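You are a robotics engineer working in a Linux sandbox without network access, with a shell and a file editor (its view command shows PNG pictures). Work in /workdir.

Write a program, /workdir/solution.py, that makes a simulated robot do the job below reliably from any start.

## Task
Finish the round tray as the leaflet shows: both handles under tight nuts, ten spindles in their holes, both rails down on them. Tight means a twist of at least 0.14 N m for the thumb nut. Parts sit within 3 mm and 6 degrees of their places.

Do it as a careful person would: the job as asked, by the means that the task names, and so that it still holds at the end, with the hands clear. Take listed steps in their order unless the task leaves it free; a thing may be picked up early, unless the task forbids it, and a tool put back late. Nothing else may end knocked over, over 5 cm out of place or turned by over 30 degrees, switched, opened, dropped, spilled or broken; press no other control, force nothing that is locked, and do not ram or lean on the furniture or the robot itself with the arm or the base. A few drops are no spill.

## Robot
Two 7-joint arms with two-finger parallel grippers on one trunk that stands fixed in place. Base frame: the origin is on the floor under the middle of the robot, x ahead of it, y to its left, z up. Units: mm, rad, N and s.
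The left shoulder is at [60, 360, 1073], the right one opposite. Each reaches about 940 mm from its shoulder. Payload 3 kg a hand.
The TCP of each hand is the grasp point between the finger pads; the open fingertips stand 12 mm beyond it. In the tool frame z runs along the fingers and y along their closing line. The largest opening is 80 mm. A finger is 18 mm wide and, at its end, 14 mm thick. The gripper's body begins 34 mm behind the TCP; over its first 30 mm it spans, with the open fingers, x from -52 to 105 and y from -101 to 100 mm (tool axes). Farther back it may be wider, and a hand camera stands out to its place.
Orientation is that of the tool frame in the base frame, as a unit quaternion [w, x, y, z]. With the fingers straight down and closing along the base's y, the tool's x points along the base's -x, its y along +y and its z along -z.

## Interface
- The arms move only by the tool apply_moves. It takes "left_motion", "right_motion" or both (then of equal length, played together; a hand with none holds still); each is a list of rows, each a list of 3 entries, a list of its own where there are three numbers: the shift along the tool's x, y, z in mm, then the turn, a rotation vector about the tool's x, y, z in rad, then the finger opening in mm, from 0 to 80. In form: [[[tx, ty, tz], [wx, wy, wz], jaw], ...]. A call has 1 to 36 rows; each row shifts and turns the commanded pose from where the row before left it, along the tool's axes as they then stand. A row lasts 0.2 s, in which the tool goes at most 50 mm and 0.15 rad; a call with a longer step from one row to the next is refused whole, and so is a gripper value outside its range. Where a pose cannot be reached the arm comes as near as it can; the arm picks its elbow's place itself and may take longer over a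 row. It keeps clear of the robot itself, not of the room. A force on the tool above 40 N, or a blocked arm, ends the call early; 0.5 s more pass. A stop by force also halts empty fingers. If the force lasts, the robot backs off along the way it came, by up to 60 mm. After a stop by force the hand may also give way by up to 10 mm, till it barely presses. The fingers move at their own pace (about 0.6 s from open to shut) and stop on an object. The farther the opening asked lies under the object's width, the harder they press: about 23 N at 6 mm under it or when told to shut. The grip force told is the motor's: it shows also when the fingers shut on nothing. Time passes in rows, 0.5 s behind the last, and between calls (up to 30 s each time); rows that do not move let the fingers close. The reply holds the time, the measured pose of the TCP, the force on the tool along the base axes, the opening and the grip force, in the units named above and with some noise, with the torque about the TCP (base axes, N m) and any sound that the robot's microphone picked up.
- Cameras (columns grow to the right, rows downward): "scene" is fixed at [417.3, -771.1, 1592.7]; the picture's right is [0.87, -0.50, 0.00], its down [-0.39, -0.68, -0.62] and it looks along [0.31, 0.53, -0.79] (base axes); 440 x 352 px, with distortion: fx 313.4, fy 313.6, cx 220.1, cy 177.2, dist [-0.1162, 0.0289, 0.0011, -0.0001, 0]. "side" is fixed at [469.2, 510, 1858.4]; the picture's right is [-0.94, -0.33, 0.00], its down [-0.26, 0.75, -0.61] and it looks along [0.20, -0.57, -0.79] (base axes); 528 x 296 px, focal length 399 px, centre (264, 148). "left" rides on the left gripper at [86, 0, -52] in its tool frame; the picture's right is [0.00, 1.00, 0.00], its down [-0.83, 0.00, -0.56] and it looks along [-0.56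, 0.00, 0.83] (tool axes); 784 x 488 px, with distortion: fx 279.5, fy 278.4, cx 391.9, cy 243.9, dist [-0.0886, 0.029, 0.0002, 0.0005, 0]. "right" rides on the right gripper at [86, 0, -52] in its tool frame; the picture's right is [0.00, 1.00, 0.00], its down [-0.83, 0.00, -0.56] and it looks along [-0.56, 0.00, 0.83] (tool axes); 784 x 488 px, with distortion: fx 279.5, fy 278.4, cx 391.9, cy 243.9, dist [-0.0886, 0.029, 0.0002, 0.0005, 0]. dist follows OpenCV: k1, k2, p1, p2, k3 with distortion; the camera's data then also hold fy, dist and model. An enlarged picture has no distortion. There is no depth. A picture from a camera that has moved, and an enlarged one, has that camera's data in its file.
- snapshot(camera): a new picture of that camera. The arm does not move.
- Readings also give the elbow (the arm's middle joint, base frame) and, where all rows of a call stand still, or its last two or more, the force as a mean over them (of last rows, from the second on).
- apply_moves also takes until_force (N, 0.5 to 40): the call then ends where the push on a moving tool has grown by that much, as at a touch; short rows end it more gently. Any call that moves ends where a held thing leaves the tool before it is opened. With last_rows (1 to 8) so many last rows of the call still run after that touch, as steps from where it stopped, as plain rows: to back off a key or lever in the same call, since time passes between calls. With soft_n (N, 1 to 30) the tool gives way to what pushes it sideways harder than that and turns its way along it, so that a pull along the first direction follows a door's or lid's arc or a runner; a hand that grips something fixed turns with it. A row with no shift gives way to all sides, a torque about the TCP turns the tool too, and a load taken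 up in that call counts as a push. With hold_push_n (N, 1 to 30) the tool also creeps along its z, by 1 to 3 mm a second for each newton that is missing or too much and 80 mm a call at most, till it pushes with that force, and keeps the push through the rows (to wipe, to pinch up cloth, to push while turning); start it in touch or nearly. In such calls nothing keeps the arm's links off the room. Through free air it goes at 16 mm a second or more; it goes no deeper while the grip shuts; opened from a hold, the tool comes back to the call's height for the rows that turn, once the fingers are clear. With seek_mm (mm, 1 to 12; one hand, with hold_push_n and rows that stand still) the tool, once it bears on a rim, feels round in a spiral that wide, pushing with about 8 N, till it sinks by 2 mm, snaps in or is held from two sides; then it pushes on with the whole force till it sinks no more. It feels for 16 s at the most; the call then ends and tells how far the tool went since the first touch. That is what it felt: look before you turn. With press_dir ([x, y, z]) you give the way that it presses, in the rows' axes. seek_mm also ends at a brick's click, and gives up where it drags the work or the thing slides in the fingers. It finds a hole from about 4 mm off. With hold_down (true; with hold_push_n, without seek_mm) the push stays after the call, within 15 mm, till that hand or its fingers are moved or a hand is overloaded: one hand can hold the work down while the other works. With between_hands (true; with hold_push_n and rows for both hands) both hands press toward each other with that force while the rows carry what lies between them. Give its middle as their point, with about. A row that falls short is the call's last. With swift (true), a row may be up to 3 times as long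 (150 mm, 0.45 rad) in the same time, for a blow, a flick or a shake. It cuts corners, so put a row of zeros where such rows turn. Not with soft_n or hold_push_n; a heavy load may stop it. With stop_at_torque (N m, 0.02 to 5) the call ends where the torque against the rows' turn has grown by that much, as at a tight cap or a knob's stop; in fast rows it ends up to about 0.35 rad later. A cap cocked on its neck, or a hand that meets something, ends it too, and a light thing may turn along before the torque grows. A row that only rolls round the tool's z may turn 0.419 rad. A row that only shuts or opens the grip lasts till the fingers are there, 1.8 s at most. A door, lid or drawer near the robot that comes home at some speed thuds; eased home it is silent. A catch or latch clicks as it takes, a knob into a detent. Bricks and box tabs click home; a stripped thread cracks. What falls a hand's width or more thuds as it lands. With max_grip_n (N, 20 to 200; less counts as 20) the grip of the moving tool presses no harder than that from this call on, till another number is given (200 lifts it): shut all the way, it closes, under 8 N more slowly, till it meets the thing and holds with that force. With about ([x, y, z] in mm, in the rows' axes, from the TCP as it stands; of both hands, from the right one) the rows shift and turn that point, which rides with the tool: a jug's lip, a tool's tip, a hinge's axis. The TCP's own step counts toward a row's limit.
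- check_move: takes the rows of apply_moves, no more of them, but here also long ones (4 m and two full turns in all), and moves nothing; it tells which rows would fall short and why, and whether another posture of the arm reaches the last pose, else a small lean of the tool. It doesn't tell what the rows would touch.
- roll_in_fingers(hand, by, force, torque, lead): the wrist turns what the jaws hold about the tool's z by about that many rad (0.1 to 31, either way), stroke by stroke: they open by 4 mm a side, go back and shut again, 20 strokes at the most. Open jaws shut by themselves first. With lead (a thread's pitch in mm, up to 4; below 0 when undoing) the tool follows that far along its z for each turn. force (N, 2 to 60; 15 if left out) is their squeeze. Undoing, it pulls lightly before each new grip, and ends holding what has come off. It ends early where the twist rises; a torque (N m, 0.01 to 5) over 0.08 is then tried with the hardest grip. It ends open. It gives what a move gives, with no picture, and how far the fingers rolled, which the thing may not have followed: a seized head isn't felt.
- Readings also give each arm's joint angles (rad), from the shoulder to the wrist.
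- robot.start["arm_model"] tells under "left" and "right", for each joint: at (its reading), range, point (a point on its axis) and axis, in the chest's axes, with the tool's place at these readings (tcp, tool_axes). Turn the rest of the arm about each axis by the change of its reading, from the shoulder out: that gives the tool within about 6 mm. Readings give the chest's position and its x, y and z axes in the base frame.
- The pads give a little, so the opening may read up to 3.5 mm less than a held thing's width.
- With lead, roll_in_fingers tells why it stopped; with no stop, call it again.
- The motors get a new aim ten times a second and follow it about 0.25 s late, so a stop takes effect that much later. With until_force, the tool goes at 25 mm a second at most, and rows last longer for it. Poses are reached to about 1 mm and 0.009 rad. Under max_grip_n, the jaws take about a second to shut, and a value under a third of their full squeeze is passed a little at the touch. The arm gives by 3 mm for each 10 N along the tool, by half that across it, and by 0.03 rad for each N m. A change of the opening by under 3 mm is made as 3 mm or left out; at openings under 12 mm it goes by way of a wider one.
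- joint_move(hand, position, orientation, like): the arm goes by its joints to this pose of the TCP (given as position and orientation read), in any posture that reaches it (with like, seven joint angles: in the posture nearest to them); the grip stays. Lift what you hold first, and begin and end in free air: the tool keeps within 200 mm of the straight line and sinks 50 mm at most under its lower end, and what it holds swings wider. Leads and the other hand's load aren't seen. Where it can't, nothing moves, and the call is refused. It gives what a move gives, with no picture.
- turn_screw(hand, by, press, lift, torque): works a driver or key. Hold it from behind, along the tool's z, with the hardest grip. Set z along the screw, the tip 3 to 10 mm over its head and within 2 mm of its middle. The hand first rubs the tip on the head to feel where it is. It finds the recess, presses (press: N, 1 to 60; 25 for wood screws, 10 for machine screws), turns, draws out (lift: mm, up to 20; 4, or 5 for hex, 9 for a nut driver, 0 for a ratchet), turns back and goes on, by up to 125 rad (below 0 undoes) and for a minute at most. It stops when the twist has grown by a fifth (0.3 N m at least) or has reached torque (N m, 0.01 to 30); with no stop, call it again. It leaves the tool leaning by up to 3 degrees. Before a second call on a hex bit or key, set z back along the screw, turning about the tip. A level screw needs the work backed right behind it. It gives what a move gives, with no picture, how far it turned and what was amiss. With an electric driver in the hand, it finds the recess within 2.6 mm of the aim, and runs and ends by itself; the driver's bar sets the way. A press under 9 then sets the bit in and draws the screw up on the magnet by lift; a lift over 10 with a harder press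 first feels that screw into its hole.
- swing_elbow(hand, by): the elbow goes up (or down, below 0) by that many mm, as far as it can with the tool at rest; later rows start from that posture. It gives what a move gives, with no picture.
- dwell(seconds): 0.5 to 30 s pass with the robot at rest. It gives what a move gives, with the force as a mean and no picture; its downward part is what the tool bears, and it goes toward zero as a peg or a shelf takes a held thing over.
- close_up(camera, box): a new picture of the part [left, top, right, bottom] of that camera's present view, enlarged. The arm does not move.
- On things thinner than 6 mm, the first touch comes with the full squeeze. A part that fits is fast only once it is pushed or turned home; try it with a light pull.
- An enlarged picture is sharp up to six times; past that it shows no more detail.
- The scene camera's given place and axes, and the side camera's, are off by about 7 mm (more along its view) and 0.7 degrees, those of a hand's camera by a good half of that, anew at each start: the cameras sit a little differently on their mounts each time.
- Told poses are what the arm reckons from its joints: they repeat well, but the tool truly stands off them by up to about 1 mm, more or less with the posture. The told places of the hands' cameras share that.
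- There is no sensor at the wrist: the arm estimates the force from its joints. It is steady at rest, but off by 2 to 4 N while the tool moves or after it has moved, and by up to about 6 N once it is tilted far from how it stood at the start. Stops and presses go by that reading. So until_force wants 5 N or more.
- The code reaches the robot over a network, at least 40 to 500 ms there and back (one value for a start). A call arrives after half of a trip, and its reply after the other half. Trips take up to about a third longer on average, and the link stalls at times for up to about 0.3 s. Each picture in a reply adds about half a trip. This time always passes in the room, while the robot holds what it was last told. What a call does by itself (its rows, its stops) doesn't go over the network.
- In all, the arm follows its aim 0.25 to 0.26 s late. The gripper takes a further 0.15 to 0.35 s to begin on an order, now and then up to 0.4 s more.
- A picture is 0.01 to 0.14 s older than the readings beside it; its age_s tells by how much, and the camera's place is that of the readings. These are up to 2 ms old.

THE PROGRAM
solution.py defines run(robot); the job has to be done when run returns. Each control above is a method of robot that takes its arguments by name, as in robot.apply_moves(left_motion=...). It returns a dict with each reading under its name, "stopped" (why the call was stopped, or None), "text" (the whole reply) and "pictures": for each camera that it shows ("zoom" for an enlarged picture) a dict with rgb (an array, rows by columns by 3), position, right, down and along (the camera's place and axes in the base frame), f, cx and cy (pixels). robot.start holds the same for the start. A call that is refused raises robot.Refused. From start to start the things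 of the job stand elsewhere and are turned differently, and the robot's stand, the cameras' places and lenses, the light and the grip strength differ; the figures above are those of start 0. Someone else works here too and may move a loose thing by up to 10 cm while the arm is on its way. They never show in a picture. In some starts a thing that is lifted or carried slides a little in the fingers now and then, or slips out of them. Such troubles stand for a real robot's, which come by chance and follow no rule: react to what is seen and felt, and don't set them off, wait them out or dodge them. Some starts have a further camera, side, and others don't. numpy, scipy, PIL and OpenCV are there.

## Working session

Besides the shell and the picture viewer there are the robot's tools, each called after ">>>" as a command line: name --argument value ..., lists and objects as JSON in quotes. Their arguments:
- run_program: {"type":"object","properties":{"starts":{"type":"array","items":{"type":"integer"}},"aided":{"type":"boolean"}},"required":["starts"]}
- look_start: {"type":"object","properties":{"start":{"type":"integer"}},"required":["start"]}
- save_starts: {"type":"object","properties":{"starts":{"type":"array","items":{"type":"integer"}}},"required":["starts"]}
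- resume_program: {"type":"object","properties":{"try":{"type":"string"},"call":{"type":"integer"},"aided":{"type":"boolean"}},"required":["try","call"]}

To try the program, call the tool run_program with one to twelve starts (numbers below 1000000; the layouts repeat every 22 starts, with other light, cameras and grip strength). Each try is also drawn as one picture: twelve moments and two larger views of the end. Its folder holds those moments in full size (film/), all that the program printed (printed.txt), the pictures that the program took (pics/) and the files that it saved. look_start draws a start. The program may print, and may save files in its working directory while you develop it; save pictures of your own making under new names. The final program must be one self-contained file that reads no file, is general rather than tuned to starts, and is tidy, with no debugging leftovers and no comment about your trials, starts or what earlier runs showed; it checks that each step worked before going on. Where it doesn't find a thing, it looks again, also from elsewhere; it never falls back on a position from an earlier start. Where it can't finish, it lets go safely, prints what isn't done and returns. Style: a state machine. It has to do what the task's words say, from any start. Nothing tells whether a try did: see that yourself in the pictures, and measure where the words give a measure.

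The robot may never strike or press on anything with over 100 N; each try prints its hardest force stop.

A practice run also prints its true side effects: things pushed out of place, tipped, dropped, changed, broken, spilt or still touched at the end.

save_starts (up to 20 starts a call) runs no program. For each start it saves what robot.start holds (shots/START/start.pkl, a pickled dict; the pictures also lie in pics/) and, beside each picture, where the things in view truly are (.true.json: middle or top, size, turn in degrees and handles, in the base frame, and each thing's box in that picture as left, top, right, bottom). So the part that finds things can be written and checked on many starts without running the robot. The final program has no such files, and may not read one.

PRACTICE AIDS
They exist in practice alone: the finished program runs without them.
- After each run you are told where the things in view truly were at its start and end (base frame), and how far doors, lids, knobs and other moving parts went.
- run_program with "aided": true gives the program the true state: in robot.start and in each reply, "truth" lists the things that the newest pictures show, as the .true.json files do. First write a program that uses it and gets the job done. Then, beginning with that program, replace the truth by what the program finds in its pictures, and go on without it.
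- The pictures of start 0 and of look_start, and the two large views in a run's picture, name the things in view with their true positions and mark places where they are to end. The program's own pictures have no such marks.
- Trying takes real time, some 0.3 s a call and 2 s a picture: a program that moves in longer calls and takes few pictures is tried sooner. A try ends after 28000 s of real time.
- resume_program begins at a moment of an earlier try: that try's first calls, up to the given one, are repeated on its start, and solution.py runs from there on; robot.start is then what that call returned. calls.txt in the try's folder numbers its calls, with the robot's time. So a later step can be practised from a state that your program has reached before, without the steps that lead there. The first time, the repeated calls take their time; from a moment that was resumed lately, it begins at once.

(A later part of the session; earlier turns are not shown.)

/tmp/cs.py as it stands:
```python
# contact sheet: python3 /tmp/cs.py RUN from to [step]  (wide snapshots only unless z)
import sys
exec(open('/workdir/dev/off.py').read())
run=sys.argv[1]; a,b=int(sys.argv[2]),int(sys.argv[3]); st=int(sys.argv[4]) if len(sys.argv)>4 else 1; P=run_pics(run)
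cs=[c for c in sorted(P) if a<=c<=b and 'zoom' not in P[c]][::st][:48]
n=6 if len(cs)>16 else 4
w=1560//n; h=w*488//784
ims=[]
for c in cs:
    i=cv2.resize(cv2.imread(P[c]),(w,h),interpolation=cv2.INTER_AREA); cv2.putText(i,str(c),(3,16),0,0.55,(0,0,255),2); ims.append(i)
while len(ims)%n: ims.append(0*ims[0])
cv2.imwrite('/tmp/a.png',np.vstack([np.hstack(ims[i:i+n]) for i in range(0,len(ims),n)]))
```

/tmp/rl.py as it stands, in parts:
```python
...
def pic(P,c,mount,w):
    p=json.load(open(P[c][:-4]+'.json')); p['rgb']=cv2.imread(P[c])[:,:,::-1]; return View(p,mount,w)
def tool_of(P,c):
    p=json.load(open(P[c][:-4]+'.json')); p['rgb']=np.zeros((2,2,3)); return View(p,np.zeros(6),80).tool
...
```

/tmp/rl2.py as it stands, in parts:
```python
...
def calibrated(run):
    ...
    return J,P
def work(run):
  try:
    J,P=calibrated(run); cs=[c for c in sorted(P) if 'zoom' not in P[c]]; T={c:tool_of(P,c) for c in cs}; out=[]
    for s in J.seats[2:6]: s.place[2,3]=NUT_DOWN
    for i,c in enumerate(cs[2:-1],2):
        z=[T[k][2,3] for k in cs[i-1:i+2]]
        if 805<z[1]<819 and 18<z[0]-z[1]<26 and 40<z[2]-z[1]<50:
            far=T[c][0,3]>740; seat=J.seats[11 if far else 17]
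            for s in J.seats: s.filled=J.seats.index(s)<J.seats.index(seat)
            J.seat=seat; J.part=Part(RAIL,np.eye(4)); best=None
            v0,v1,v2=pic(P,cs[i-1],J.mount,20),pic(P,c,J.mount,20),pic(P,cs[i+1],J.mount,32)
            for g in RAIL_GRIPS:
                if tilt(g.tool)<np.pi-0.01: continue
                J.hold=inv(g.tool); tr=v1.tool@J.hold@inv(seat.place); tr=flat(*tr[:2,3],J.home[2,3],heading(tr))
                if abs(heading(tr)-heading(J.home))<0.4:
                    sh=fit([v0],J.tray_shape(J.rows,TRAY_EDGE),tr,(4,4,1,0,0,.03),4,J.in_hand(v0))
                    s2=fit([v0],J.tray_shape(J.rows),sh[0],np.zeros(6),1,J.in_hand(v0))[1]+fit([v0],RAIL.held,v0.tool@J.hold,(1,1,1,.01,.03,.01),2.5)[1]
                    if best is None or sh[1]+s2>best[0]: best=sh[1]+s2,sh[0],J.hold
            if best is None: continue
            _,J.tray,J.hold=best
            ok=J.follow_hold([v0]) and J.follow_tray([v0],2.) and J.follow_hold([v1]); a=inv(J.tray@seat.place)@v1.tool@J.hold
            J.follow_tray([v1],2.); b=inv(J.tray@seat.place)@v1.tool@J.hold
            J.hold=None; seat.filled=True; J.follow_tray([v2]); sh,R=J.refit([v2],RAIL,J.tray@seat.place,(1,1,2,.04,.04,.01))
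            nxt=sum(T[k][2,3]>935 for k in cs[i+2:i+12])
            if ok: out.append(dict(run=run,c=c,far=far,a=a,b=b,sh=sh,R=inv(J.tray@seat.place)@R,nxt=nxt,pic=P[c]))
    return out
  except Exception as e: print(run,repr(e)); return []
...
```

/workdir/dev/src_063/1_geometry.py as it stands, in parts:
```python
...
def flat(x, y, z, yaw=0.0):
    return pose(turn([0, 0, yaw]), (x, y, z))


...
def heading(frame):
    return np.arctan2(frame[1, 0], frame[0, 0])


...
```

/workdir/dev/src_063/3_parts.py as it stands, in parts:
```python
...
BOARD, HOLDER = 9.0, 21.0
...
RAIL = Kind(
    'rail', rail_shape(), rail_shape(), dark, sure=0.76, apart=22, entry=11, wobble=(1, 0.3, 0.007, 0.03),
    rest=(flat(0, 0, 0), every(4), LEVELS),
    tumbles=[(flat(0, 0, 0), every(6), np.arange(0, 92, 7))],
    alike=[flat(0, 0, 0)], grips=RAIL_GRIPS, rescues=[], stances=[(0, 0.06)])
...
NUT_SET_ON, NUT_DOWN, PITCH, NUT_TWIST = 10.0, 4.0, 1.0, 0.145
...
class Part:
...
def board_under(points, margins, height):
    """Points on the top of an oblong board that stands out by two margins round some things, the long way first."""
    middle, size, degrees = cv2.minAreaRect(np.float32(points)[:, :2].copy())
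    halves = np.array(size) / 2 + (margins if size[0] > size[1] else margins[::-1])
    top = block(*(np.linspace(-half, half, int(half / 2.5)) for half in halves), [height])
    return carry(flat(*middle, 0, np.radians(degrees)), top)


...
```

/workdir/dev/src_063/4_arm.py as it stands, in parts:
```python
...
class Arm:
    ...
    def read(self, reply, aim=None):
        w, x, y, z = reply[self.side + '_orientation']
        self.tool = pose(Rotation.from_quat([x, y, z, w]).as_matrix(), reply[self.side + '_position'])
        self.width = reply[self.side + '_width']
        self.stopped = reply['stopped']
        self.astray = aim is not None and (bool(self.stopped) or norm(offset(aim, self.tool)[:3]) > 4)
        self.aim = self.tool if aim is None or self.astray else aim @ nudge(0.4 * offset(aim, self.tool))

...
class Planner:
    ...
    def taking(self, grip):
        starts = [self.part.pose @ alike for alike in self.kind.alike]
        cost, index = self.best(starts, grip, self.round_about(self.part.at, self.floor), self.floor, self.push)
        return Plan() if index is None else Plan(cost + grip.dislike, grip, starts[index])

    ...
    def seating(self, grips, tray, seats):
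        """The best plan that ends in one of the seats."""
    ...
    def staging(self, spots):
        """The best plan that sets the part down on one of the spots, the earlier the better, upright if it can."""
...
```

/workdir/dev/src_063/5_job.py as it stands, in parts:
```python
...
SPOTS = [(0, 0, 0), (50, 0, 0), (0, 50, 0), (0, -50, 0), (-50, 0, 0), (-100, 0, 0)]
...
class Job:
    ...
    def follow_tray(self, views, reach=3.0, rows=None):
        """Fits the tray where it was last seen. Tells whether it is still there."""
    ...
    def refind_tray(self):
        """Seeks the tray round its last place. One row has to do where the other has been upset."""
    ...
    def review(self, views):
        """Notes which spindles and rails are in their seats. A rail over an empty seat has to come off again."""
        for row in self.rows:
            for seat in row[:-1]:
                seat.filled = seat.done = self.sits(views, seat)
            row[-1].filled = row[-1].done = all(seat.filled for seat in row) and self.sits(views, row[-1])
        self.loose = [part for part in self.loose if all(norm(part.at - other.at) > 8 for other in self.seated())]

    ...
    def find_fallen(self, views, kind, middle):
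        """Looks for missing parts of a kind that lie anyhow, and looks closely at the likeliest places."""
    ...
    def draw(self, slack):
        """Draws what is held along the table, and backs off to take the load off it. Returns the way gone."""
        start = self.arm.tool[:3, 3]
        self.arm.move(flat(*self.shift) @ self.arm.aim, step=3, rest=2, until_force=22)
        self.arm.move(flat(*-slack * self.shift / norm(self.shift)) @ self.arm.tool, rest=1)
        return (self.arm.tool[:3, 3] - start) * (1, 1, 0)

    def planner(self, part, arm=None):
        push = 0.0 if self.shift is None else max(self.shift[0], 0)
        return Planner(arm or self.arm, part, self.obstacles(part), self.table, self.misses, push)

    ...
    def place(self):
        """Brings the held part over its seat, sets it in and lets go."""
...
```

View /tmp/a.png

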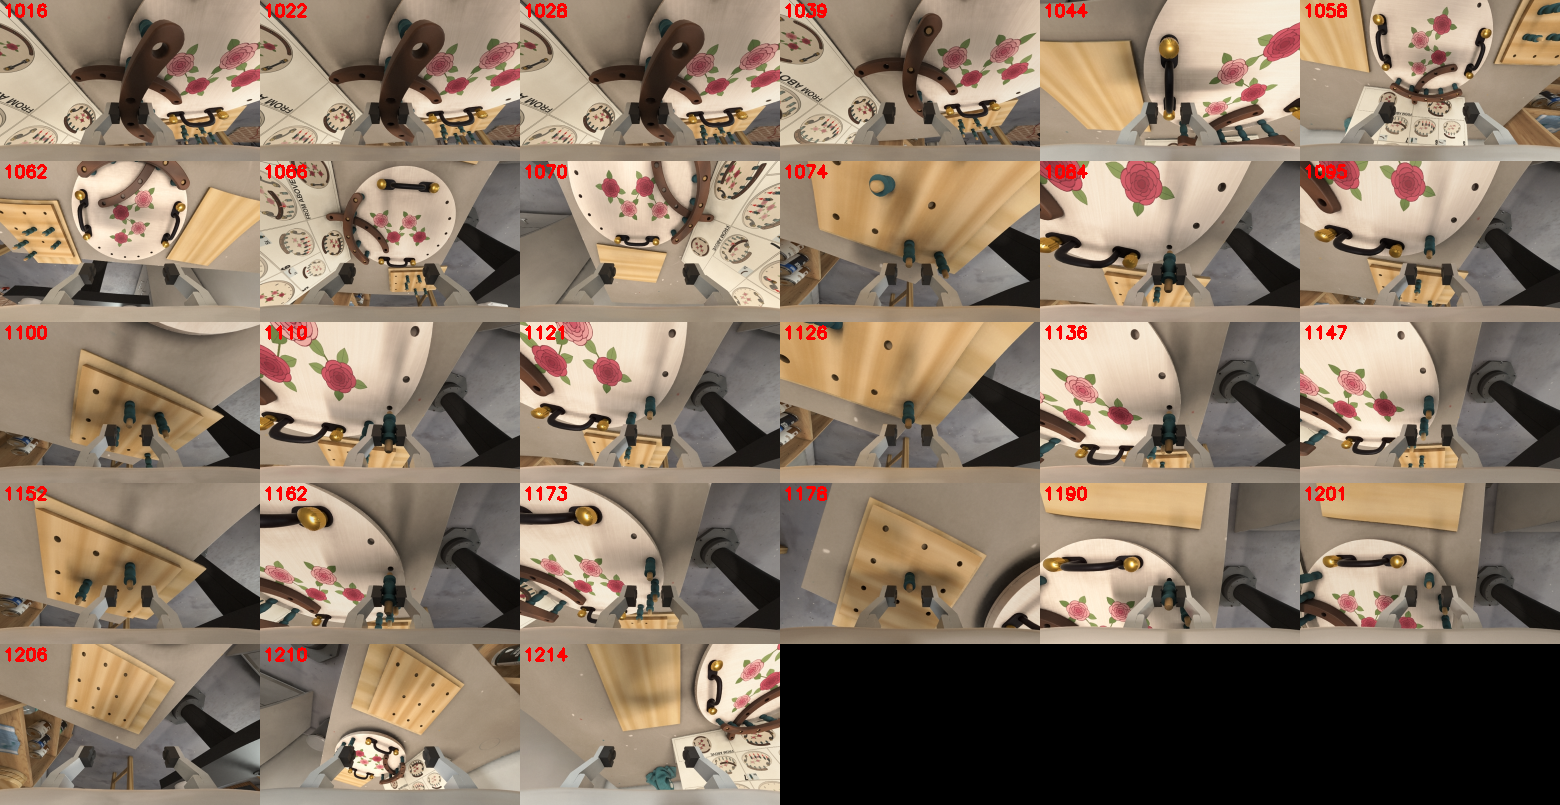

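```bash
cd /workdir; sed -n 256,327p dev/src/5_job.py; sed -n 448,600p dev/src/5_job.py
```

```text
    def is_new(self, kind, where, apart):
        return all(norm(part.at - where[:3, 3]) > apart for part in self.loose + self.seated() if part.kind is kind)

    def find(self, views, kind, middle):
        """Looks for missing parts of a kind that stand as they were laid out, but not where the tool has missed."""
        cuts = Cuts(views, kind.tint, middle, 300, 2.5)
        rest, turns, levels = kind.rest
        matches = [match for level in levels
                   for match in cuts.matches(kind.stencils(rest, turns, [self.table + level]), 0.48, kind.apart)]
        for guess, _ in sorted(matches, key=lambda match: -match[1])[:40]:
            missed = any(norm((miss - guess)[:2, 3]) < kind.apart for miss in self.misses)
            buried = norm((guess - self.tray)[:2, 3]) < TRAY_RADIUS and kind.bottom(guess) < self.tray[2, 3] - 15
            if self.missing(kind) > 0 and self.is_new(kind, guess, kind.apart) and not (missed or buried):
                share, found = self.refit(views, kind, guess, doubt=0.2)
                if share > kind.sure and self.is_new(kind, found, kind.apart / 2):
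                    self.loose.append(Part(kind, found))

    def fit_fallen(self, views, kind, guess):
        """The best fit of a part that may lie any way near a guess, after its share."""
        middle, hiders, fits = kind.middle(guess), self.hiders(guess), []
        if kind is NUT:
            rests = [flat(0, 0, 0, yaw) @ rest for rest, turns, _ in kind.tumbles for yaw in turns]
            starts, sway = [flat(*middle - kind.middle(rest)) @ rest for rest in rests], 0.0
        else:
            starts, sway = [swung(guess, way, middle) for way in [(0, 0, 0), *ring(0.35, 0, 4)]], 0.3
        for start in starts:
            rough, _ = fit(views, kind.shape, start, (5, 5, 6, sway, sway, 0.15), 7.0, hiders, flat(*middle))
            found, share = fit(views, kind.shape, rough, (3, 3, 3, sway / 3, sway / 3, 0.1), 3.0, hiders, flat(*middle))
            # Only its height tells whether a nut stands on its foot or on its head.
            afloat = abs(kind.bottom(found) - self.table - np.array(LEVELS)).min() if kind is NUT else 0
            fits.append((share - 0.025 * min(afloat, 3.5) - 0.001 * len(fits), share, found))
        _, share, found = max(fits, key=lambda result: result[0])
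        if kind in (NUT, SPINDLE):
            found = flat(*found[:3, 3], np.arctan2(found[1, 2], found[0, 2])) @ tipped(0, tilt(found), 0)
        return self.best_slide(views, kind, share, found, hiders)

    def find_fallen(self, views, kind, middle):
        """Looks for missing parts of a kind that lie anyhow, and looks closely at the likeliest places."""
        known = [cloud for part in self.loose + self.seated() for cloud in part.kind.shape.clouds(part.pose)]
        cuts = Cuts(views, kind.tint, middle, 300, 2.5, known)
        matches = [match for rest, turns, levels in kind.tumbles for match in islice(
            cuts.matches(kind.stencils(rest, turns, self.table + np.array(levels)), 0.25, kind.apart), 12)]
        guesses = [guess for guess, _ in sorted(matches, key=lambda match: -match[1]) if self.is_new(kind, guess, 12)]
        fits = [self.fit_fallen(views, kind, guess) for guess in guesses[:10]]
        fits = [(share, found) for share, found in fits
                if share > kind.sure - 0.2 and cuts.shows(carry(found, kind.within)) > 0.45]
        examined = []
        for _, guess in sorted(fits, key=lambda result: -result[0]):
            point = kind.middle(guess)
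            if self.missing(kind) > 0 and len(examined) < 4 and all(norm(point - at) > kind.apart for at in examined):
                examined.append(point)
                reach = norm(np.vstack(kind.held.clouds(guess)) - point, axis=1).max() + 12
                share, found = self.fit_fallen(self.look_round(point, reach), kind, guess)
                if share > kind.sure - (0.2 if kind in (NUT, SPINDLE) else 0.05) and self.is_new(kind, found, 12):
                    self.loose.append(Part(kind, found))

    def find_cocked(self, views, seat):
        """Looks for a part that hangs askew on its seat."""
        kind, goal = seat.kind, self.tray @ seat.place
        corners = np.vstack(kind.shape.clouds(goal))
        foot = flat(*goal[:2, 3], corners[:, 2].min())
        tilt = min(10 / norm(corners[:, :2] - goal[:2, 3], axis=1).max(), 0.3)
        tilts = [(0, 0, 0), *ring(tilt, 0, 8)]
        guesses = [foot @ pose(turn(way), (0, 0, kind.entry * lift)) @ inv(foot) @ goal
                   for way in tilts for lift in (0.2, 0.7)]
        fits = [fit(views, kind.shape, guess, (2, 2, 3, tilt / 2, tilt / 2, 0.02), 4.0, self.hiders(goal))
                for guess in guesses]
        share, found = self.best_slide(views, kind, *max(fits, key=lambda result: result[1])[::-1], self.hiders(goal))
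        if share > kind.sure:
            self.loose.append(Part(kind, found))

        return State.SEARCH

    def search(self):
        """Looks round each lead, and finds the parts there anew."""
        if self.arm.side == 'left':
            return State.CHANGE_ARMS
        while self.leads:
            views = self.look_round(self.leads.pop(0))
            middle = views[0].tool[:3, 3]
            aside = norm((middle - self.tray[:3, 3])[:2])
            if aside < 400 and not self.follow_tray(views) and not self.refind_tray():
                return State.LEAVE
            self.loose = [part for part in self.loose
                          if norm((part.at - middle)[:2]) > 240 or self.follow_part(views, part, 0.05)]
            if aside < 60 and self.seat is not None:
                self.review(views)
            for seat in self.seats if aside < 200 and self.seat is not None else ():
                if seat.kind is RAIL and not seat.filled and self.missing(RAIL) > 0:
                    self.find_cocked(views, seat)
            for kind in KINDS:
                if self.missing(kind) > 0 and (kind is not NUT or self.seat is None):
                    self.find(views, kind, middle)
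            for kind in KINDS[::-1] if self.seat is not None else ():
                if self.missing(kind) > 0:
                    self.find_fallen(views, kind, middle)
        self.note_boards()
        return State.CHOOSE

    def note_boards(self):
        """The outlines of the spindles' holder and of the other board follow from the parts laid out on them."""
        spindles, nuts = ([part.at for part in parts] for parts in (self.racked(), self.loose_of(NUT)))
        if len(spindles) > 7 and not len(self.holder):
            self.holder = np.vstack([board_under(spindles, (25, 30), self.table + HOLDER),
                                     board_under(spindles + nuts, (30, 35), self.table + BOARD)])
        others = self.loose_of(RAIL) + self.loose_of(HANDLE)
        if len(others) > 2 and not len(self.board):
            points = np.vstack([cloud for part in others for cloud in part.kind.shape.clouds(part.pose)])
            self.board = board_under(points, (30, 13), self.table + BOARD)

    def choose(self):
        """Decides on the next step."""
        seat = self.seat = next((seat for seat in self.seats if not seat.done), None) or self.seat
        if self.leads:
            return State.SEARCH
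        self.shift = self.tray_shift()
        if self.shift is not None:
            return State.SLIDE_TRAY
        if seat.done:
            return State.INSPECT
        if seat.tries >= MOST_TRIES:
            return State.LEAVE
        if seat.filled:
            return State.RUN_DOWN
        if any(self.adopt(part, plan) for part, plan in self.plans(seat)):
            seat.tries += 1
            return State.PICK
        if any(self.adopt(part, self.fetching(part)) for part in self.loose_of(seat.kind)):
            seat.tries += 1
            return State.CHANGE_ARMS
        if self.searches >= len(STATIONS):
            if self.detour == len(DETOURS) or not all(seat.done for seat in self.seats[:4]):
                return State.LEAVE
            # What is missing or cannot be taken may lie under the tray.
            self.detour, self.searches = self.detour + 1, 0
            return State.CHOOSE
        self.leads.append(self.home[:3, 3] + (*STATIONS[self.searches], 0))
        self.searches += 1
        return State.SEARCH

    def plans(self, seat):
        """Parts and plans that lead toward filling a seat, best first.

        What else lies on the tray is cleared away. A part that blocks the seat comes next, then one that has fallen.
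        If that cannot be seated as it lies, it is set down on the tray, from where it can."""
        kind, racked = seat.kind, self.racked() if seat.kind is SPINDLE else []
        for part in self.loose:
            if part.kind is not kind and self.on_tray(part) and len(self.board):
                yield part, self.planner(part).staging(self.board.mean(0) + np.array(SPOTS[:5]) * 1.3)
        parts = [part for part in self.loose_of(kind) if part not in racked]
        blocking = [part for part in parts if norm((part.pose - self.tray @ seat.place)[:2, 3]) < 20]
        parts.sort(key=lambda part: (abs(part.pose[2, 2]) > 0.99, norm((part.at - SHOULDER)[:2])))
        for part in blocking or parts:
            planner = self.planner(part)
            yield part, planner.seating(kind.grips, self.tray, [seat])
            if kind is SPINDLE:
                for row in self.rows:
                    yield part, planner.seating(kind.rescues, self.tray, [hole for hole in row[:-1] if not hole.filled])
            yield part, planner.staging(carry(self.tray, SPOTS[::-1] if kind in (HANDLE, NUT) else SPOTS))
        for part, self.shift in self.from_holder(racked) if racked and not blocking else ():
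            yield part, self.planner(part).seating(kind.grips, self.tray, [seat])

    def fetching(self, part):
        """A plan by which the left arm brings a part to the near corner of the holder, or else to the tray."""
        top = self.holder[self.holder[:, 2] > self.table + BOARD + 1]
        spots = [top.mean(0) - (35, 35, 0)] if len(top) else []
        return self.planner(part, self.idle).staging([*spots, *carry(self.tray, SPOTS)])

    def from_holder(self, racked):
        """The spindles of the holder, best first, each with the way that the holder is to be drawn by it.

        The holder is drawn within reach by the first of its spindles and pushed back by the last, both near its
        middle."""
        if self.anchor is None:
            self.anchor = np.mean([part.at for part in racked], axis=0) - (35, 0, 0)
        racked.sort(key=lambda part: norm(part.at - self.anchor))
        shift = self.holder_shift(racked)
        farthest = sorted(racked[1:], key=lambda part: -norm((part.at - SHOULDER)[:2]))
        drawing = [] if shift is None else [(part, shift) for part in racked]
        return drawing + [(part, None) for part in farthest + racked[:1]]

    def holder_shift(self, racked):
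        spare = min(SHOULDER[0] + np.sqrt(max(845 ** 2 - (part.at[1] - SHOULDER[1]) ** 2, 0)) - part.at[0]
                    for part in racked)
        if len(racked) == 1 and self.holder_slid[0] < -20:
            return np.array([min(-self.holder_slid[0], spare), -self.holder_slid[1], 0]) if spare > 5 else None
        way = min(12 - spare, self.anchor[0] - SHOULDER[0] - 560)
        return np.array([-way, 0, 0]) if spare < -8 and way > 12 else None

    def tray_shift(self):
        """The far seats are out of reach till the tray is drawn nearer; afterwards it goes back."""
        if self.slides >= 14 or not all(seat.done for seat in self.seats[:4]):
            return None
        if self.detour:
            way = DETOURS[self.detour - 1] - self.tray_slid
            return way if norm(way) > 20 else None
        if all(seat.done for seat in self.seats if seat.place[0, 3] > 0):
            # Pushed by one handle, it falls a little short.
            return (15, 0, 0) - self.tray_slid if norm(self.tray_slid) > 20 else None
        excess = max(norm((carry(self.tray, (*hole, 0)) - SHOULDER)[:2]) for hole in HOLES) - 780
        return np.array([-excess - 16, 0, 0]) if excess > 0 else None

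    def slide_tray(self):
        """Draws the tray by the handle whose pull turns it the straighter."""
        self.slides += 1
        handles = [part for part in self.seated() if part.kind is HANDLE]
        turning = np.sign(self.shift[0]) * (heading(self.tray) - heading(self.home) + 0.01)
        handles.sort(key=lambda part: -turning * part.at[1])
        before = self.tray[:3, 3]
        held = any(self.adopt(handle, self.planner(handle).holding()) for handle in handles) and self.take_hold()
        if held:
            self.tray = flat(*self.draw(1)) @ self.tray
            self.let_go()
            self.arm.move(raised(self.arm.aim, 30), step=8)
        if not self.refind_tray():
            return State.LEAVE
        if held:
            self.tray_slid += (self.tray[:3, 3] - before) * (1, 1, 0)
        self.leads += [part.at for part in self.loose if norm((part.at - before)[:2]) < TRAY_RADIUS + 20][:1]
        return State.CHOOSE

    def change_arms(self):
        """Takes the arm at work aside and goes on with the other. The left one only fetches the chosen part."""
        fetched = self.arm.side == 'left'
```

```bash
cd /workdir; python3 /tmp/cs.py 063_start106 681 1016 3
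```

```text
(no output)
```

View /tmp/a.png

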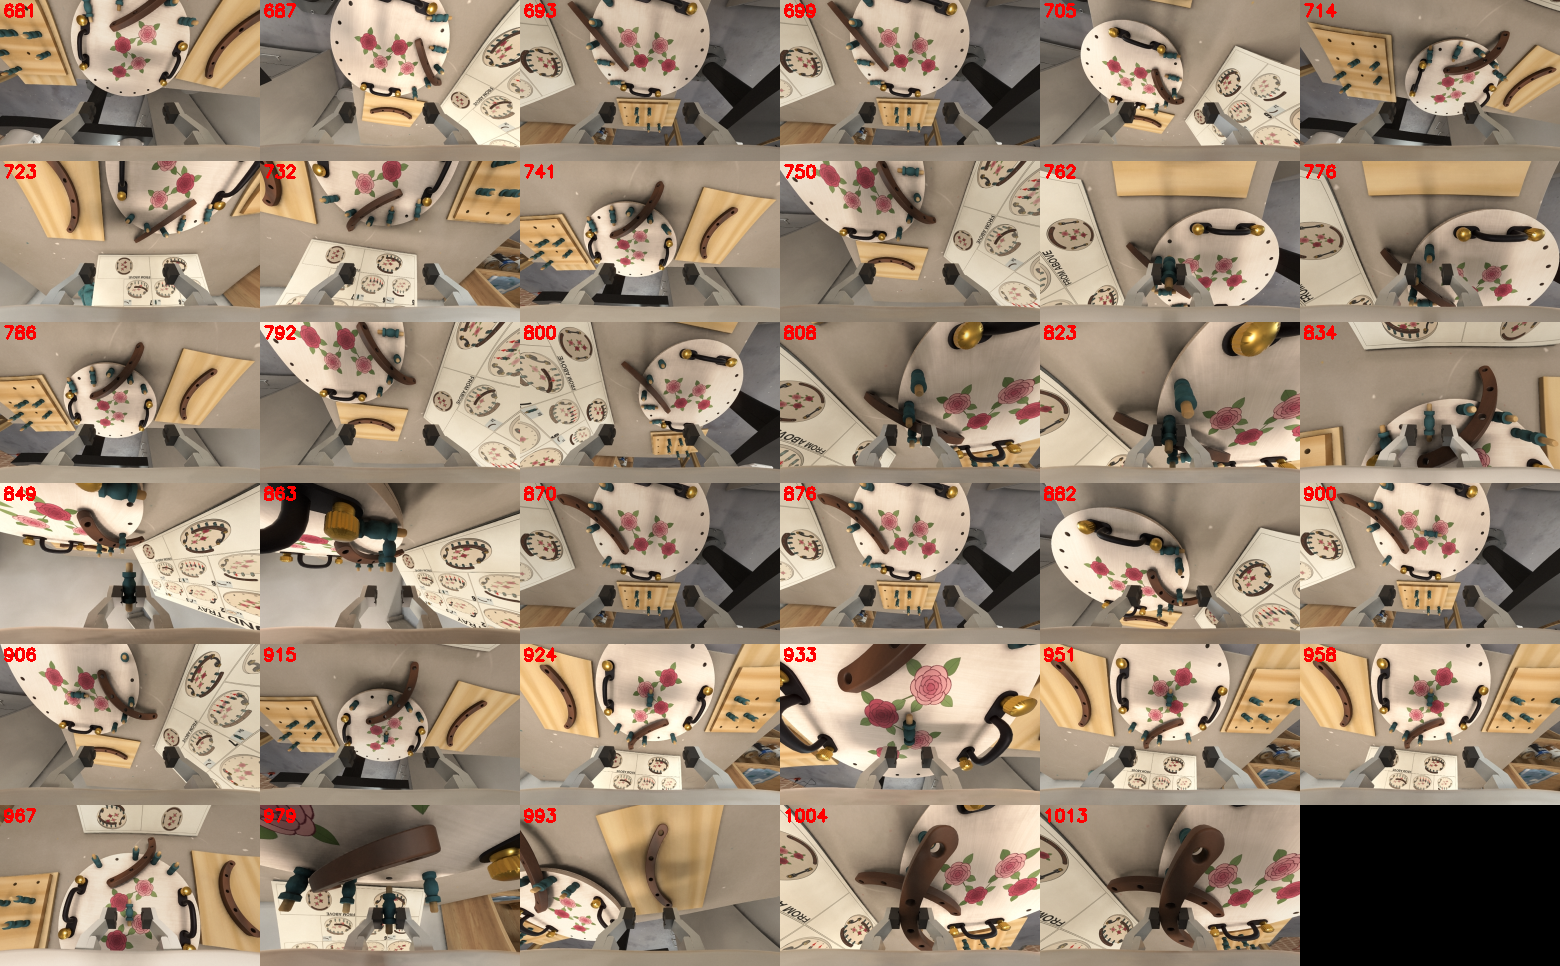

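```bash
cd /workdir; cat dev/off.py; cat > /tmp/q106.py <<'EOF'
s=open('/tmp/rl2.py').read(); exec(s[:s.index('def work')])
J,P=calibrated('063_start106')
cs=sorted(P)
for a,b in ((679,765),(780,802),(864,925),(945,972)):
    print([(c,'z' if 'zoom' in P[c] else tuple(tool_of(P,c)[:3,3].round().astype(int).tolist())) for c in cs if a<=c<=b]); print()
EOF
python3 /tmp/q106.py
```

```text
import pickle,time,glob,sys
for f in ('1_geometry','2_vision','3_parts'): exec(open(f'/workdir/dev/src/{f}.py').read())
np.set_printoptions(precision=2,suppress=True,linewidth=220)
def load(s):
    log,tr=pickle.load(open(f'/workdir/runs/022_start{s}/views.pkl','rb'))
    return [View(l[1],np.zeros(6),l[3]) for l in log],tr
def six(T): o=offset(np.eye(4),T); return np.r_[o[:3],np.degrees(o[3:])]
def draw(view,items,up=1):
    img=cv2.resize(view.rgb[:,:,::-1].astype(np.uint8),None,fx=up,fy=up,interpolation=cv2.INTER_CUBIC)
    for shape,where in items:
        p,n,t=outline(view,shape,where)
        for u,v in (view.project(carry(where,p))+.5)*up-.5: cv2.circle(img,(int(u*16),int(v*16)),14,(0,255,0),-1,cv2.LINE_AA,4)
    return img
for f in ('4_arm','5_job'): exec(open(f'/workdir/dev/src/{f}.py').read())
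import json,re,os
_d=open('/workdir/dev/debug.py').read(); exec(_d[_d.index('Job.mount = '):_d.index('_ff = Job')])
def run_pics(run):
    """call number -> picture file"""
    calls=[int(l.split()[0]) for l in open(f'/workdir/runs/{run}/calls.txt') if re.search('snapshot|close_up',l)]
    files=sorted((f for f in glob.glob(f'/workdir/runs/{run}/pics/*.png') if not os.path.basename(f).startswith('000')),key=lambda f:int(os.path.basename(f).split('_')[0]))
    return dict(zip(calls[len(calls)-len(files):],files))
def width_at(run,call):
    w=80
    for l in open(f'/workdir/runs/{run}/debug.txt'):
        m=re.match(r'\s+#(\d+) .* w ([\d.]+)',l)
        if m and int(m[1])<call: w=float(m[2])
    return w
def job_at(run,call):
    st=pickle.load(open(f'/workdir/runs/{run}/states.pkl','rb')); k=max(c for c in st if c<=call)
    class Rb: start=pickle.load(open('/workdir/shots/1/start.pkl','rb'))
    J=Job(Rb); _unpack(J,st[k][1]); return J
def view_at(run,call,J):
    f=run_pics(run)[call]; p=json.load(open(f[:-4]+'.json')); p['rgb']=cv2.imread(f)[:,:,::-1]
    return View(p,J.mount,width_at(run,call))
[(681, (689, -277, 950)), (683, (688, -278, 949)), (685, (688, -278, 950)), (687, (688, -277, 950)), (689, (688, -277, 949)), (691, (688, -277, 949)), (693, (689, -278, 949)), (695, (689, -277, 949)), (697, (689, -277, 949)), (699, (689, -278, 949)), (701, (688, -278, 949)), (703, (688, -277, 949)), (705, (785, -175, 949)), (706, 'z'), (708, (785, -175, 948)), (709, 'z'), (711, (785, -175, 949)), (712, 'z'), (714, (786, -175, 949)), (715, 'z'), (717, (787, -387, 949)), (718, 'z'), (720, (786, -387, 949)), (721, 'z'), (723, (786, -388, 949)), (724, 'z'), (726, (786, -387, 949)), (727, 'z'), (729, (814, -242, 949)), (730, 'z'), (732, (814, -243, 949)), (733, 'z'), (735, (814, -243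, 950)), (736, 'z'), (738, (814, -242, 949)), (739, 'z'), (741, (815, -342, 949)), (742, 'z'), (744, (814, -343, 949)), (745, 'z'), (747, (814, -343, 949)), (748, 'z'), (750, (815, -342, 948)), (751, 'z'), (753, (785, -390, 866)), (755, (786, -391, 824)), (762, (787, -381, 864)), (763, 'z'), (765, (788, -382, 811))]

[(781, (811, -344, 819)), (786, (815, -341, 949)), (788, (814, -343, 950)), (790, (814, -342, 950)), (792, (815, -342, 950)), (794, (815, -342, 949)), (795, 'z'), (797, (815, -342, 948)), (798, 'z'), (800, (815, -343, 949)), (801, 'z')]

[(866, (688, -277, 949)), (868, (688, -278, 949)), (870, (689, -278, 949)), (872, (689, -278, 949)), (874, (688, -277, 949)), (876, (689, -278, 949)), (878, (688, -278, 949)), (880, (688, -277, 949)), (882, (786, -180, 866)), (884, (786, -180, 807)), (898, (690, -277, 949)), (900, (688, -277, 949)), (902, (688, -277, 949)), (904, (688, -277, 949)), (906, (827, -291, 949)), (907, 'z'), (909, (826, -292, 949)), (910, 'z'), (912, (827, -293, 949)), (913, 'z'), (915, (828, -292, 950)), (916, 'z'), (918, (688, -291, 948)), (919, 'z'), (921, (688, -291, 949)), (922, 'z'), (924, (688, -291, 949)), (925, 'z')]

[(947, (689, -277, 949)), (949, (689, -278, 949)), (951, (688, -278, 949)), (953, (688, -277, 949)), (955, (689, -277, 949)), (956, 'z'), (958, (688, -278, 949)), (959, 'z'), (961, (688, -278, 949)), (962, 'z'), (964, (689, -279, 950)), (965, 'z'), (967, (677, -278, 869)), (969, (677, -278, 807))]
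```

```bash
cd /workdir; sed -n 95,212p dev/src/3_parts.py; cat > /tmp/q106.py <<'EOF'
s=open('/tmp/rl2.py').read(); exec(s[:s.index('def work')])
J,P=calibrated('063_start106')
for s in J.seats[2:6]: s.place[2,3]=NUT_DOWN
for s in J.seats[:6]: s.filled=s.done=True
views=[pic(P,c,J.mount,80) for c in (898,900,902,904)]
J.tray=flat(688,-277,J.home[2,3],heading(J.home))
for r in (8,4,3): print(J.follow_tray(views,r),six(J.tray))
J.review(views); print([s.filled for s in J.seats])
zs=[pic(P,c,J.mount,80) for c in (907,910,913,916)]
J.look_round=lambda p,h=None: (print('examine',p),zs)[1]
J.loose=[Part(RAIL,flat(740,-562,J.table+BOARD,0))]
J.find_fallen(views,RAIL,views[0].tool[:3,3])
for p in J.loose: print(p.kind.name,six(p.pose))
pickle.dump((J.tray,[s.filled for s in J.seats],J.loose[-1].pose,J.home),open('/tmp/q106.pkl','wb'))
J.board=board_under(np.array([[640,-500,0],[840,-680,0],[640,-680,0],[840,-500,0]],float),(10,10),J.table+BOARD)
part=J.loose[-1]
pl=J.planner(part)
print('taking',sorted(round(pl.taking(g).cost,1) for g in RAIL.grips)[:8])
print('staging',pl.staging(J.board.mean(0)+np.array(SPOTS[:5])*1.3).cost)
print('seating',pl.seating(RAIL.grips,J.tray,[J.seats[11]]).cost)
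EOF
python3 /tmp/q106.py
```

```text
    """Grips that pitch about the closing line of a tool's pose, and hold with that point (x, z) of the pads."""
    return [Grip(middle @ nudge([0, 0, 0, 0, pitch, 0]) @ flat(-pad[0], 0, -pad[1]), width, jaw, dislike)
            for pitch in pitches]


def flush(middle, width, jaw):
    """Grips with either edge of the pads, for a part that has come to rest against something."""
    return [grip for side in (5.5, -5.5) for grip in pinches(middle, [0], width, jaw, 3.0, pad=(side, 9.5))]


def slanting(height, width, jaw):
    """Grips across a lying part at a slant, for where the hand has no room square to it."""
    across = tool_at((0, 0, height), 0) @ nudge([0, 0, 0, 0, np.pi / 2, 0])
    return [grip for slant in (0.35, -0.35, 0.7, -0.7) for grip in pinches(
        across @ flat(0, 0, 0, slant), (0, 0.3, -0.3), width, jaw + 18 * abs(slant), 4 + 4 * abs(slant), pad=(0, 9.5))]


@dataclass(eq=False)
class Kind:
    name: str
    shape: Shape            # as it shows where it rests
    held: Shape             # as it shows in the air
    tint: object            # tells for each pixel how like the part's colour it is
    sure: float             # the share of its outline that must be borne out
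    rest: tuple             # how it is laid out: a pose, the turns that differ, and the levels over the table
    tumbles: list           # the same for the ways in which it may lie after a fall
    apart: float            # the least distance between two of them
    alike: list             # the turns that leave it the same
    grips: list             # those for taking it as it is laid out
    rescues: list           # those for taking it after a fall
    stances: list           # the tilts at which it may be set down, each with a slack
    entry: float            # how far over its seat it first meets it
    wobble: tuple           # how far it is apt to shift in the fingers, ahead and down, and to roll and pitch

    def __post_init__(self):
        self.clouds = [cloud for cloud, tone in self.shape.solids if tone is not None]
        self.within = np.array([cloud.mean(0) for cloud in self.clouds])

    def middle(self, where):
        points = np.vstack(self.held.clouds(where))
        return (points.min(0) + points.max(0)) / 2

    def bottom(self, where):
        return np.vstack(self.held.clouds(where))[:, 2].min()

    def stencils(self, rest, turns, levels):
        """For each turn and level: its pose, the middles of its solids, and points close round its footprint."""
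        footprint = np.full((300, 300), 255, np.uint8)
        for cloud in self.clouds:
            corners = (carry(rest, cloud)[:, :2] + 150).round().astype(np.int32)
            cv2.fillConvexPoly(footprint, cv2.convexHull(corners), 0)
        grown = (cv2.distanceTransform(footprint, cv2.DIST_L2, 5) < 6).astype(np.uint8)
        border = cv2.findContours(grown, cv2.RETR_EXTERNAL, cv2.CHAIN_APPROX_NONE)[0][0][:, 0] - 150.0
        border = border[::max(len(border) // 20, 8)]
        middles = carry(rest, self.within)
        nearest = norm(border[:, None] - middles[None, :, :2], axis=2).argmin(1)
        around = carry(inv(rest), np.column_stack([border, middles[nearest, 2]]))
        return [(flat(0, 0, level, yaw) @ rest, self.within, around) for level in levels for yaw in turns]


def tipped(about_x, about_y, height):
    return pose(turn([about_x, about_y, 0]), (0, 0, height))


BOARD, HOLDER = 9.0, 21.0
LEVELS, ANY_LEVEL = (0.0, BOARD, HOLDER, TRAY_HEIGHT), np.arange(0, 55, 7)
ROUND = [flat(0, 0, 0, yaw) for yaw in every(15)]
NUT_WIDTH, NUT_JAW = 19.3, 31.0
SLIGHT, STEEP = sorted(np.arange(-11, 12) * 0.06, key=abs), np.arange(-22, 23) * 0.08
ENDWISE, ACROSS = tipped(np.pi / 2, 0, 0), np.pi / 2 + np.arange(-3, 4) * 0.15

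HANDLE = Kind(
    'handle', handle_shape(), handle_shape(), dark, sure=0.72, apart=25, entry=15,
    wobble=(1, 0.3, 0.04, 0.03), rest=(flat(0, 0, 0), every(5, 180), LEVELS),
    tumbles=[(lying, every(8), ANY_LEVEL)
             for lying in (flat(0, 0, 0), tipped(0, 0.45, 20), tipped(0.6, 0, 6), tipped(1.75, 0, 10.9))],
    alike=[flat(0, 0, 0), flat(0, 0, 0, np.pi)],
    grips=pinches(tool_at((0, 0, 26.5), 0), SLIGHT, 9.4, 26),
    rescues=pinches(tool_at((0, 0, 19), np.pi / 2), STEEP[abs(STEEP) > 0.7], 77, 80, pad=(-5.5, 7.8))
    + [grip for roll in STEEP[::2]
       for grip in pinches(tool_at((0, 0, 33.3), 0, (0, roll)), (0, -0.3, 0.3), 9.4, 20, pad=(0, 10))],
    stances=[(0, 0.45), (1.75, 0.2)])
NUT = Kind(
    'nut', nut_shape(), nut_shape(), brass, sure=0.65, apart=18, entry=4.8, wobble=(1, 0.3, 0.005, 0.015),
    rest=(flat(0, 0, 0), [0], LEVELS),
    tumbles=[(flat(0, 0, 0), [0], LEVELS), (tipped(np.pi, 0, 21), [0], LEVELS),
             (tipped(np.pi / 2, 0, 10.2), every(30), LEVELS)],
    alike=ROUND,
    grips=pinches(tool_at((0, 0, 17), 0), SLIGHT, NUT_WIDTH, NUT_JAW),
    rescues=pinches(tool_at((0, 0, 14), 0), STEEP, NUT_WIDTH, NUT_JAW, pad=(-3, 8))
    + pinches(tool_at((0, 0, 12), 0), ACROSS, NUT_WIDTH, 27, 2.0, pad=(0, 9.5))
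    + pinches(tool_at((0, 0, 9.5), 0), np.pi + np.arange(-6, 7) * 0.15, NUT_WIDTH, 27, 2.0, pad=(0, 9.5))
    + pinches(raised(ENDWISE, 10.5), [0], 20.3, NUT_JAW, pad=(0, 8)) + flush(raised(ENDWISE, 10.5), 20.3, 28)
    + flush(tool_at((0, 0, 14), 0), NUT_WIDTH, 27) + flush(flat(0, 0, 9.5), NUT_WIDTH, 27) + slanting(10.5, 21, 24),
    stances=[(0, 0.27), (np.pi / 2, 0.25), (np.pi, 0.1)])
SPINDLE = Kind(
    'spindle', spindle_shape(False), spindle_shape(True), teal, sure=0.75, apart=15, entry=11,
    wobble=(2.5, 2.5, 0.005, 0.06), rest=(flat(0, 0, 17), [0], [HOLDER]),
    tumbles=[(flat(0, 0, 17), [0], ANY_LEVEL), (tipped(np.pi / 2, 0, 8), every(15, 180), ANY_LEVEL)],
    alike=ROUND + [alike @ tipped(np.pi, 0, 0) for alike in ROUND],
    grips=pinches(tool_at((0, 0, 12), 0), SLIGHT, 15.1, 28),
    rescues=pinches(tool_at((0, 0, 10), 0), STEEP, 15.1, 28, pad=(-5.5, 7.8))
    + [grip for z in (0, 14) for grip in pinches(tool_at((0, 0, z), 0), ACROSS, 15.1, 24, 2.0, pad=(0, 9.5))]
    + pinches(ENDWISE, [0], 55.3, 66, 2.0, pad=(0, 7.8)) + flush(ENDWISE, 55.3, 64) + slanting(0, 16, 24),
    stances=[(np.pi / 2, 0.06)])
# A rail is best held between two holes, with its longer end in front of the camera.
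RAIL_GRIPS = [grip for a, side in product(np.radians([-10, -20, 0, 10, 20]), (1, -1)) for grip in pinches(
    tool_at((HOLE_RING * (np.cos(a) - 1), side * HOLE_RING * np.sin(a), 15.5), side * (a + np.pi / 2)),
    SLIGHT, 20.2, 32, 5 * abs(a + 0.23))]
RAIL = Kind(
    'rail', rail_shape(), rail_shape(), dark, sure=0.76, apart=22, entry=11, wobble=(1, 0.3, 0.007, 0.03),
    rest=(flat(0, 0, 0), every(4), LEVELS),
    tumbles=[(flat(0, 0, 0), every(6), np.arange(0, 92, 7))],
    alike=[flat(0, 0, 0)], grips=RAIL_GRIPS, rescues=[], stances=[(0, 0.06)])
RAIL_SLIDES = [flat(-HOLE_RING, 0, 0, angle) @ flat(HOLE_RING, 0, 0) for angle in ROW if angle]
KINDS = (HANDLE, NUT, SPINDLE, RAIL)

NUT_SET_ON, NUT_DOWN, PITCH, NUT_TWIST = 10.0, 4.0, 1.0, 0.145
False [ 688.   -277.    759.39    0.      0.      0.18]
False [ 688.   -277.    759.39    0.      0.      0.18]
False [ 688.   -277.    759.39    0.      0.      0.18]
[True, True, True, True, True, True, False, False, False, False, False, False, False, False, False, False, False, False]
examine [ 728.46 -563.04  734.99]
rail [ 740.   -562.    728.89    0.      0.      0.  ]
rail [ 729.86 -542.95  729.21    1.31   -3.3    89.57]
taking [np.float64(3.0), np.float64(5.3), inf, inf, inf, inf, inf, inf]
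staging 6.10422714588635
seating 3.038180502085443
```

```bash
cd /workdir; sed -n 136,200p dev/src/5_job.py; cat > /tmp/q106.py <<'EOF'
s=open('/tmp/rl2.py').read(); exec(s[:s.index('def work')])
J,P=calibrated('063_start106')
for s in J.seats[2:6]: s.place[2,3]=NUT_DOWN
for s in J.seats[:6]: s.filled=s.done=True
views=[pic(P,c,J.mount,80) for c in (898,900,902,904)]
J.tray=flat(688,-277,J.home[2,3],heading(J.home))
J.look_round=lambda p,h=None: views
print(J.refind_tray(),six(J.tray))
J.review(views); print([s.filled for s in J.seats])
zs=[pic(P,c,J.mount,80) for c in (907,910,913,916)]
J.look_round=lambda p,h=None: (print('examine',p),zs)[1]
J.loose=[Part(RAIL,flat(729.9,-543,729.2,np.pi/2))]
J.find_fallen(views,RAIL,views[0].tool[:3,3])
for p in J.loose: print(p.kind.name,six(p.pose))
pickle.dump((J.tray,[s.filled for s in J.seats],J.loose[-1].pose,J.home),open('/tmp/q106.pkl','wb'))
J.board=board_under(np.array([[640,-500,0],[840,-680,0],[640,-680,0],[840,-500,0]],float),(10,10),J.table+BOARD)
part=J.loose[-1]
pl=J.planner(part)
print('taking',sorted(round(pl.taking(g).cost,1) for g in RAIL.grips)[:8])
print('staging',pl.staging(J.board.mean(0)+np.array(SPOTS[:5])*1.3).cost)
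print('seating',pl.seating(RAIL.grips,J.tray,[J.seats[11]]).cost)
cv2.imwrite('/tmp/a.png',np.vstack([np.hstack([draw(v,[(RAIL.shape,part.pose)]) for v in vs]) for vs in (views[:2],views[2:])]))
EOF
python3 /tmp/q106.py
```

```text
    def seek_tray(self, views, middle, levels):
        """The tray's pose, roughly, from its pale rim and the dark of its holes and of what is seated on it."""
        cuts = Cuts(views, white, middle, 420, 4)
        rims = np.array([np.mean([ramp(cuts.mean_at([inner]) - cuts.mean_at([outer]), 0.02, 0.1)
                                  for inner, outer in zip(ring(155, z, 60), ring(165, z, 60))], axis=0)
                         for z in levels])
        level, *spot = np.unravel_index(rims.argmax(), rims.shape)
        if rims.max() < 0.55:
            return None
        marks = [(*hole, 0) for hole in HOLES] + [cloud.mean(0) for cloud, _ in self.tray_shape(()).solids]
        turns = [flat(*cuts.grid[tuple(spot)], levels[level], yaw) for yaw in every(1, 180) - np.pi / 2]
        places = np.array([carry(frame, marks) for frame in turns])
        spots = [cv2.GaussianBlur(dark(view.rgb).astype(np.float32), (0, 0), 4) for view in views]
        return turns[sum(sample(image, view.project(places)).sum(1) for image, view in zip(spots, views)).argmax()]

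    def follow_tray(self, views, reach=3.0, rows=None):
        """Fits the tray where it was last seen. Tells whether it is still there."""
        hiders = self.in_hand(views[0]) + [cloud for part in self.loose for cloud in part.kind.shape.clouds(part.pose)]
        guess = flat(*self.tray[:2, 3], self.home[2, 3], heading(self.tray))
        found, whole = fit(views, self.tray_shape(rows or self.rows, TRAY_EDGE), guess,
                           (reach, reach, 1.2, 0, 0, reach / 150), reach, hiders)
        _, marks = fit(views, self.tray_shape(rows or self.rows), found, np.zeros(6), 1.0, hiders)
        there = whole > 0.7 and marks > 0.55
        if there:
            self.tray = found
        return there

    def best_turn(self, views, tray):
        """The holes of a row are evenly spaced, so that a fit may be out by some holes. This sets it right."""
        shape = self.tray_shape(self.rows)
        return max((tray @ flat(0, 0, 0, angle) for angle in sorted(ROW, key=abs)),
                   key=lambda where: fit(views, shape, where, np.zeros(6), 1.0)[1])

    def follow_hole(self, view):
        """Sets the tray's place by the hole that is to be filled, since the spindles round it may lean."""
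        hole = self.tray @ flat(*self.seat.place[:2, 3], 0)
        found, share = fit([view], Shape(rims=[(HOLE, DARK)]), hole, (1.5, 1.5, 0, 0, 0, 0), 2.0,
                           self.in_hand(view) + self.others(hole))
        if share > 0.8:
            self.tray = flat(*(found - hole)[:3, 3]) @ self.tray

    def refind_tray(self):
        """Seeks the tray round its last place. One row has to do where the other has been upset."""
        last = self.tray
        for aside in ((0, 0, 0), (-90, 0, 0), (0, 120, 0), (0, -120, 0)):
            views = self.look_round(last[:3, 3] + aside)
            guesses = self.seek_tray(views, last[:3, 3], [last[2, 3]]), last
            for rows, self.tray in product((self.rows, self.rows[:1], self.rows[1:]), guesses):
                if self.tray is not None and self.follow_tray(views, 7.0, rows):
                    self.tray = self.best_turn(views, self.tray)
                    if self.follow_tray(views, 3.0, rows):
                        return True
        return False

    def refit(self, views, kind, guess, spread=(3, 3, 0.7, 0, 0, 0.05), doubt=1.0):
        """The best fit of a part near a guess, after its share."""
        hiders, best = self.hiders(guess), (0.0, guess)
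        for reach in (4.0, 2.0, 7.0):
            found, share = fit(views, kind.shape, guess, spread, reach, hiders)
            best = (share, found) if share > best[0] else best
            if not kind.sure - doubt < best[0] < kind.sure + 0.12:
                break
        return self.best_slide(views, kind, *best, hiders)

    def best_slide(self, views, kind, share, found, hiders):
True [ 688.28 -277.03  759.39    0.      0.     -6.41]
[True, True, True, True, True, True, True, True, True, False, True, False, False, False, False, False, False, False]
examine [ 831.91 -290.95  761.6 ]
rail [ 729.9 -543.   729.2    0.     0.    90. ]
rail [ 812.4  -320.43  769.02  -34.93   -8.01 -120.29]
taking [np.float64(8.1), inf, inf, inf, inf, inf, inf, inf]
staging inf
seating inf
```

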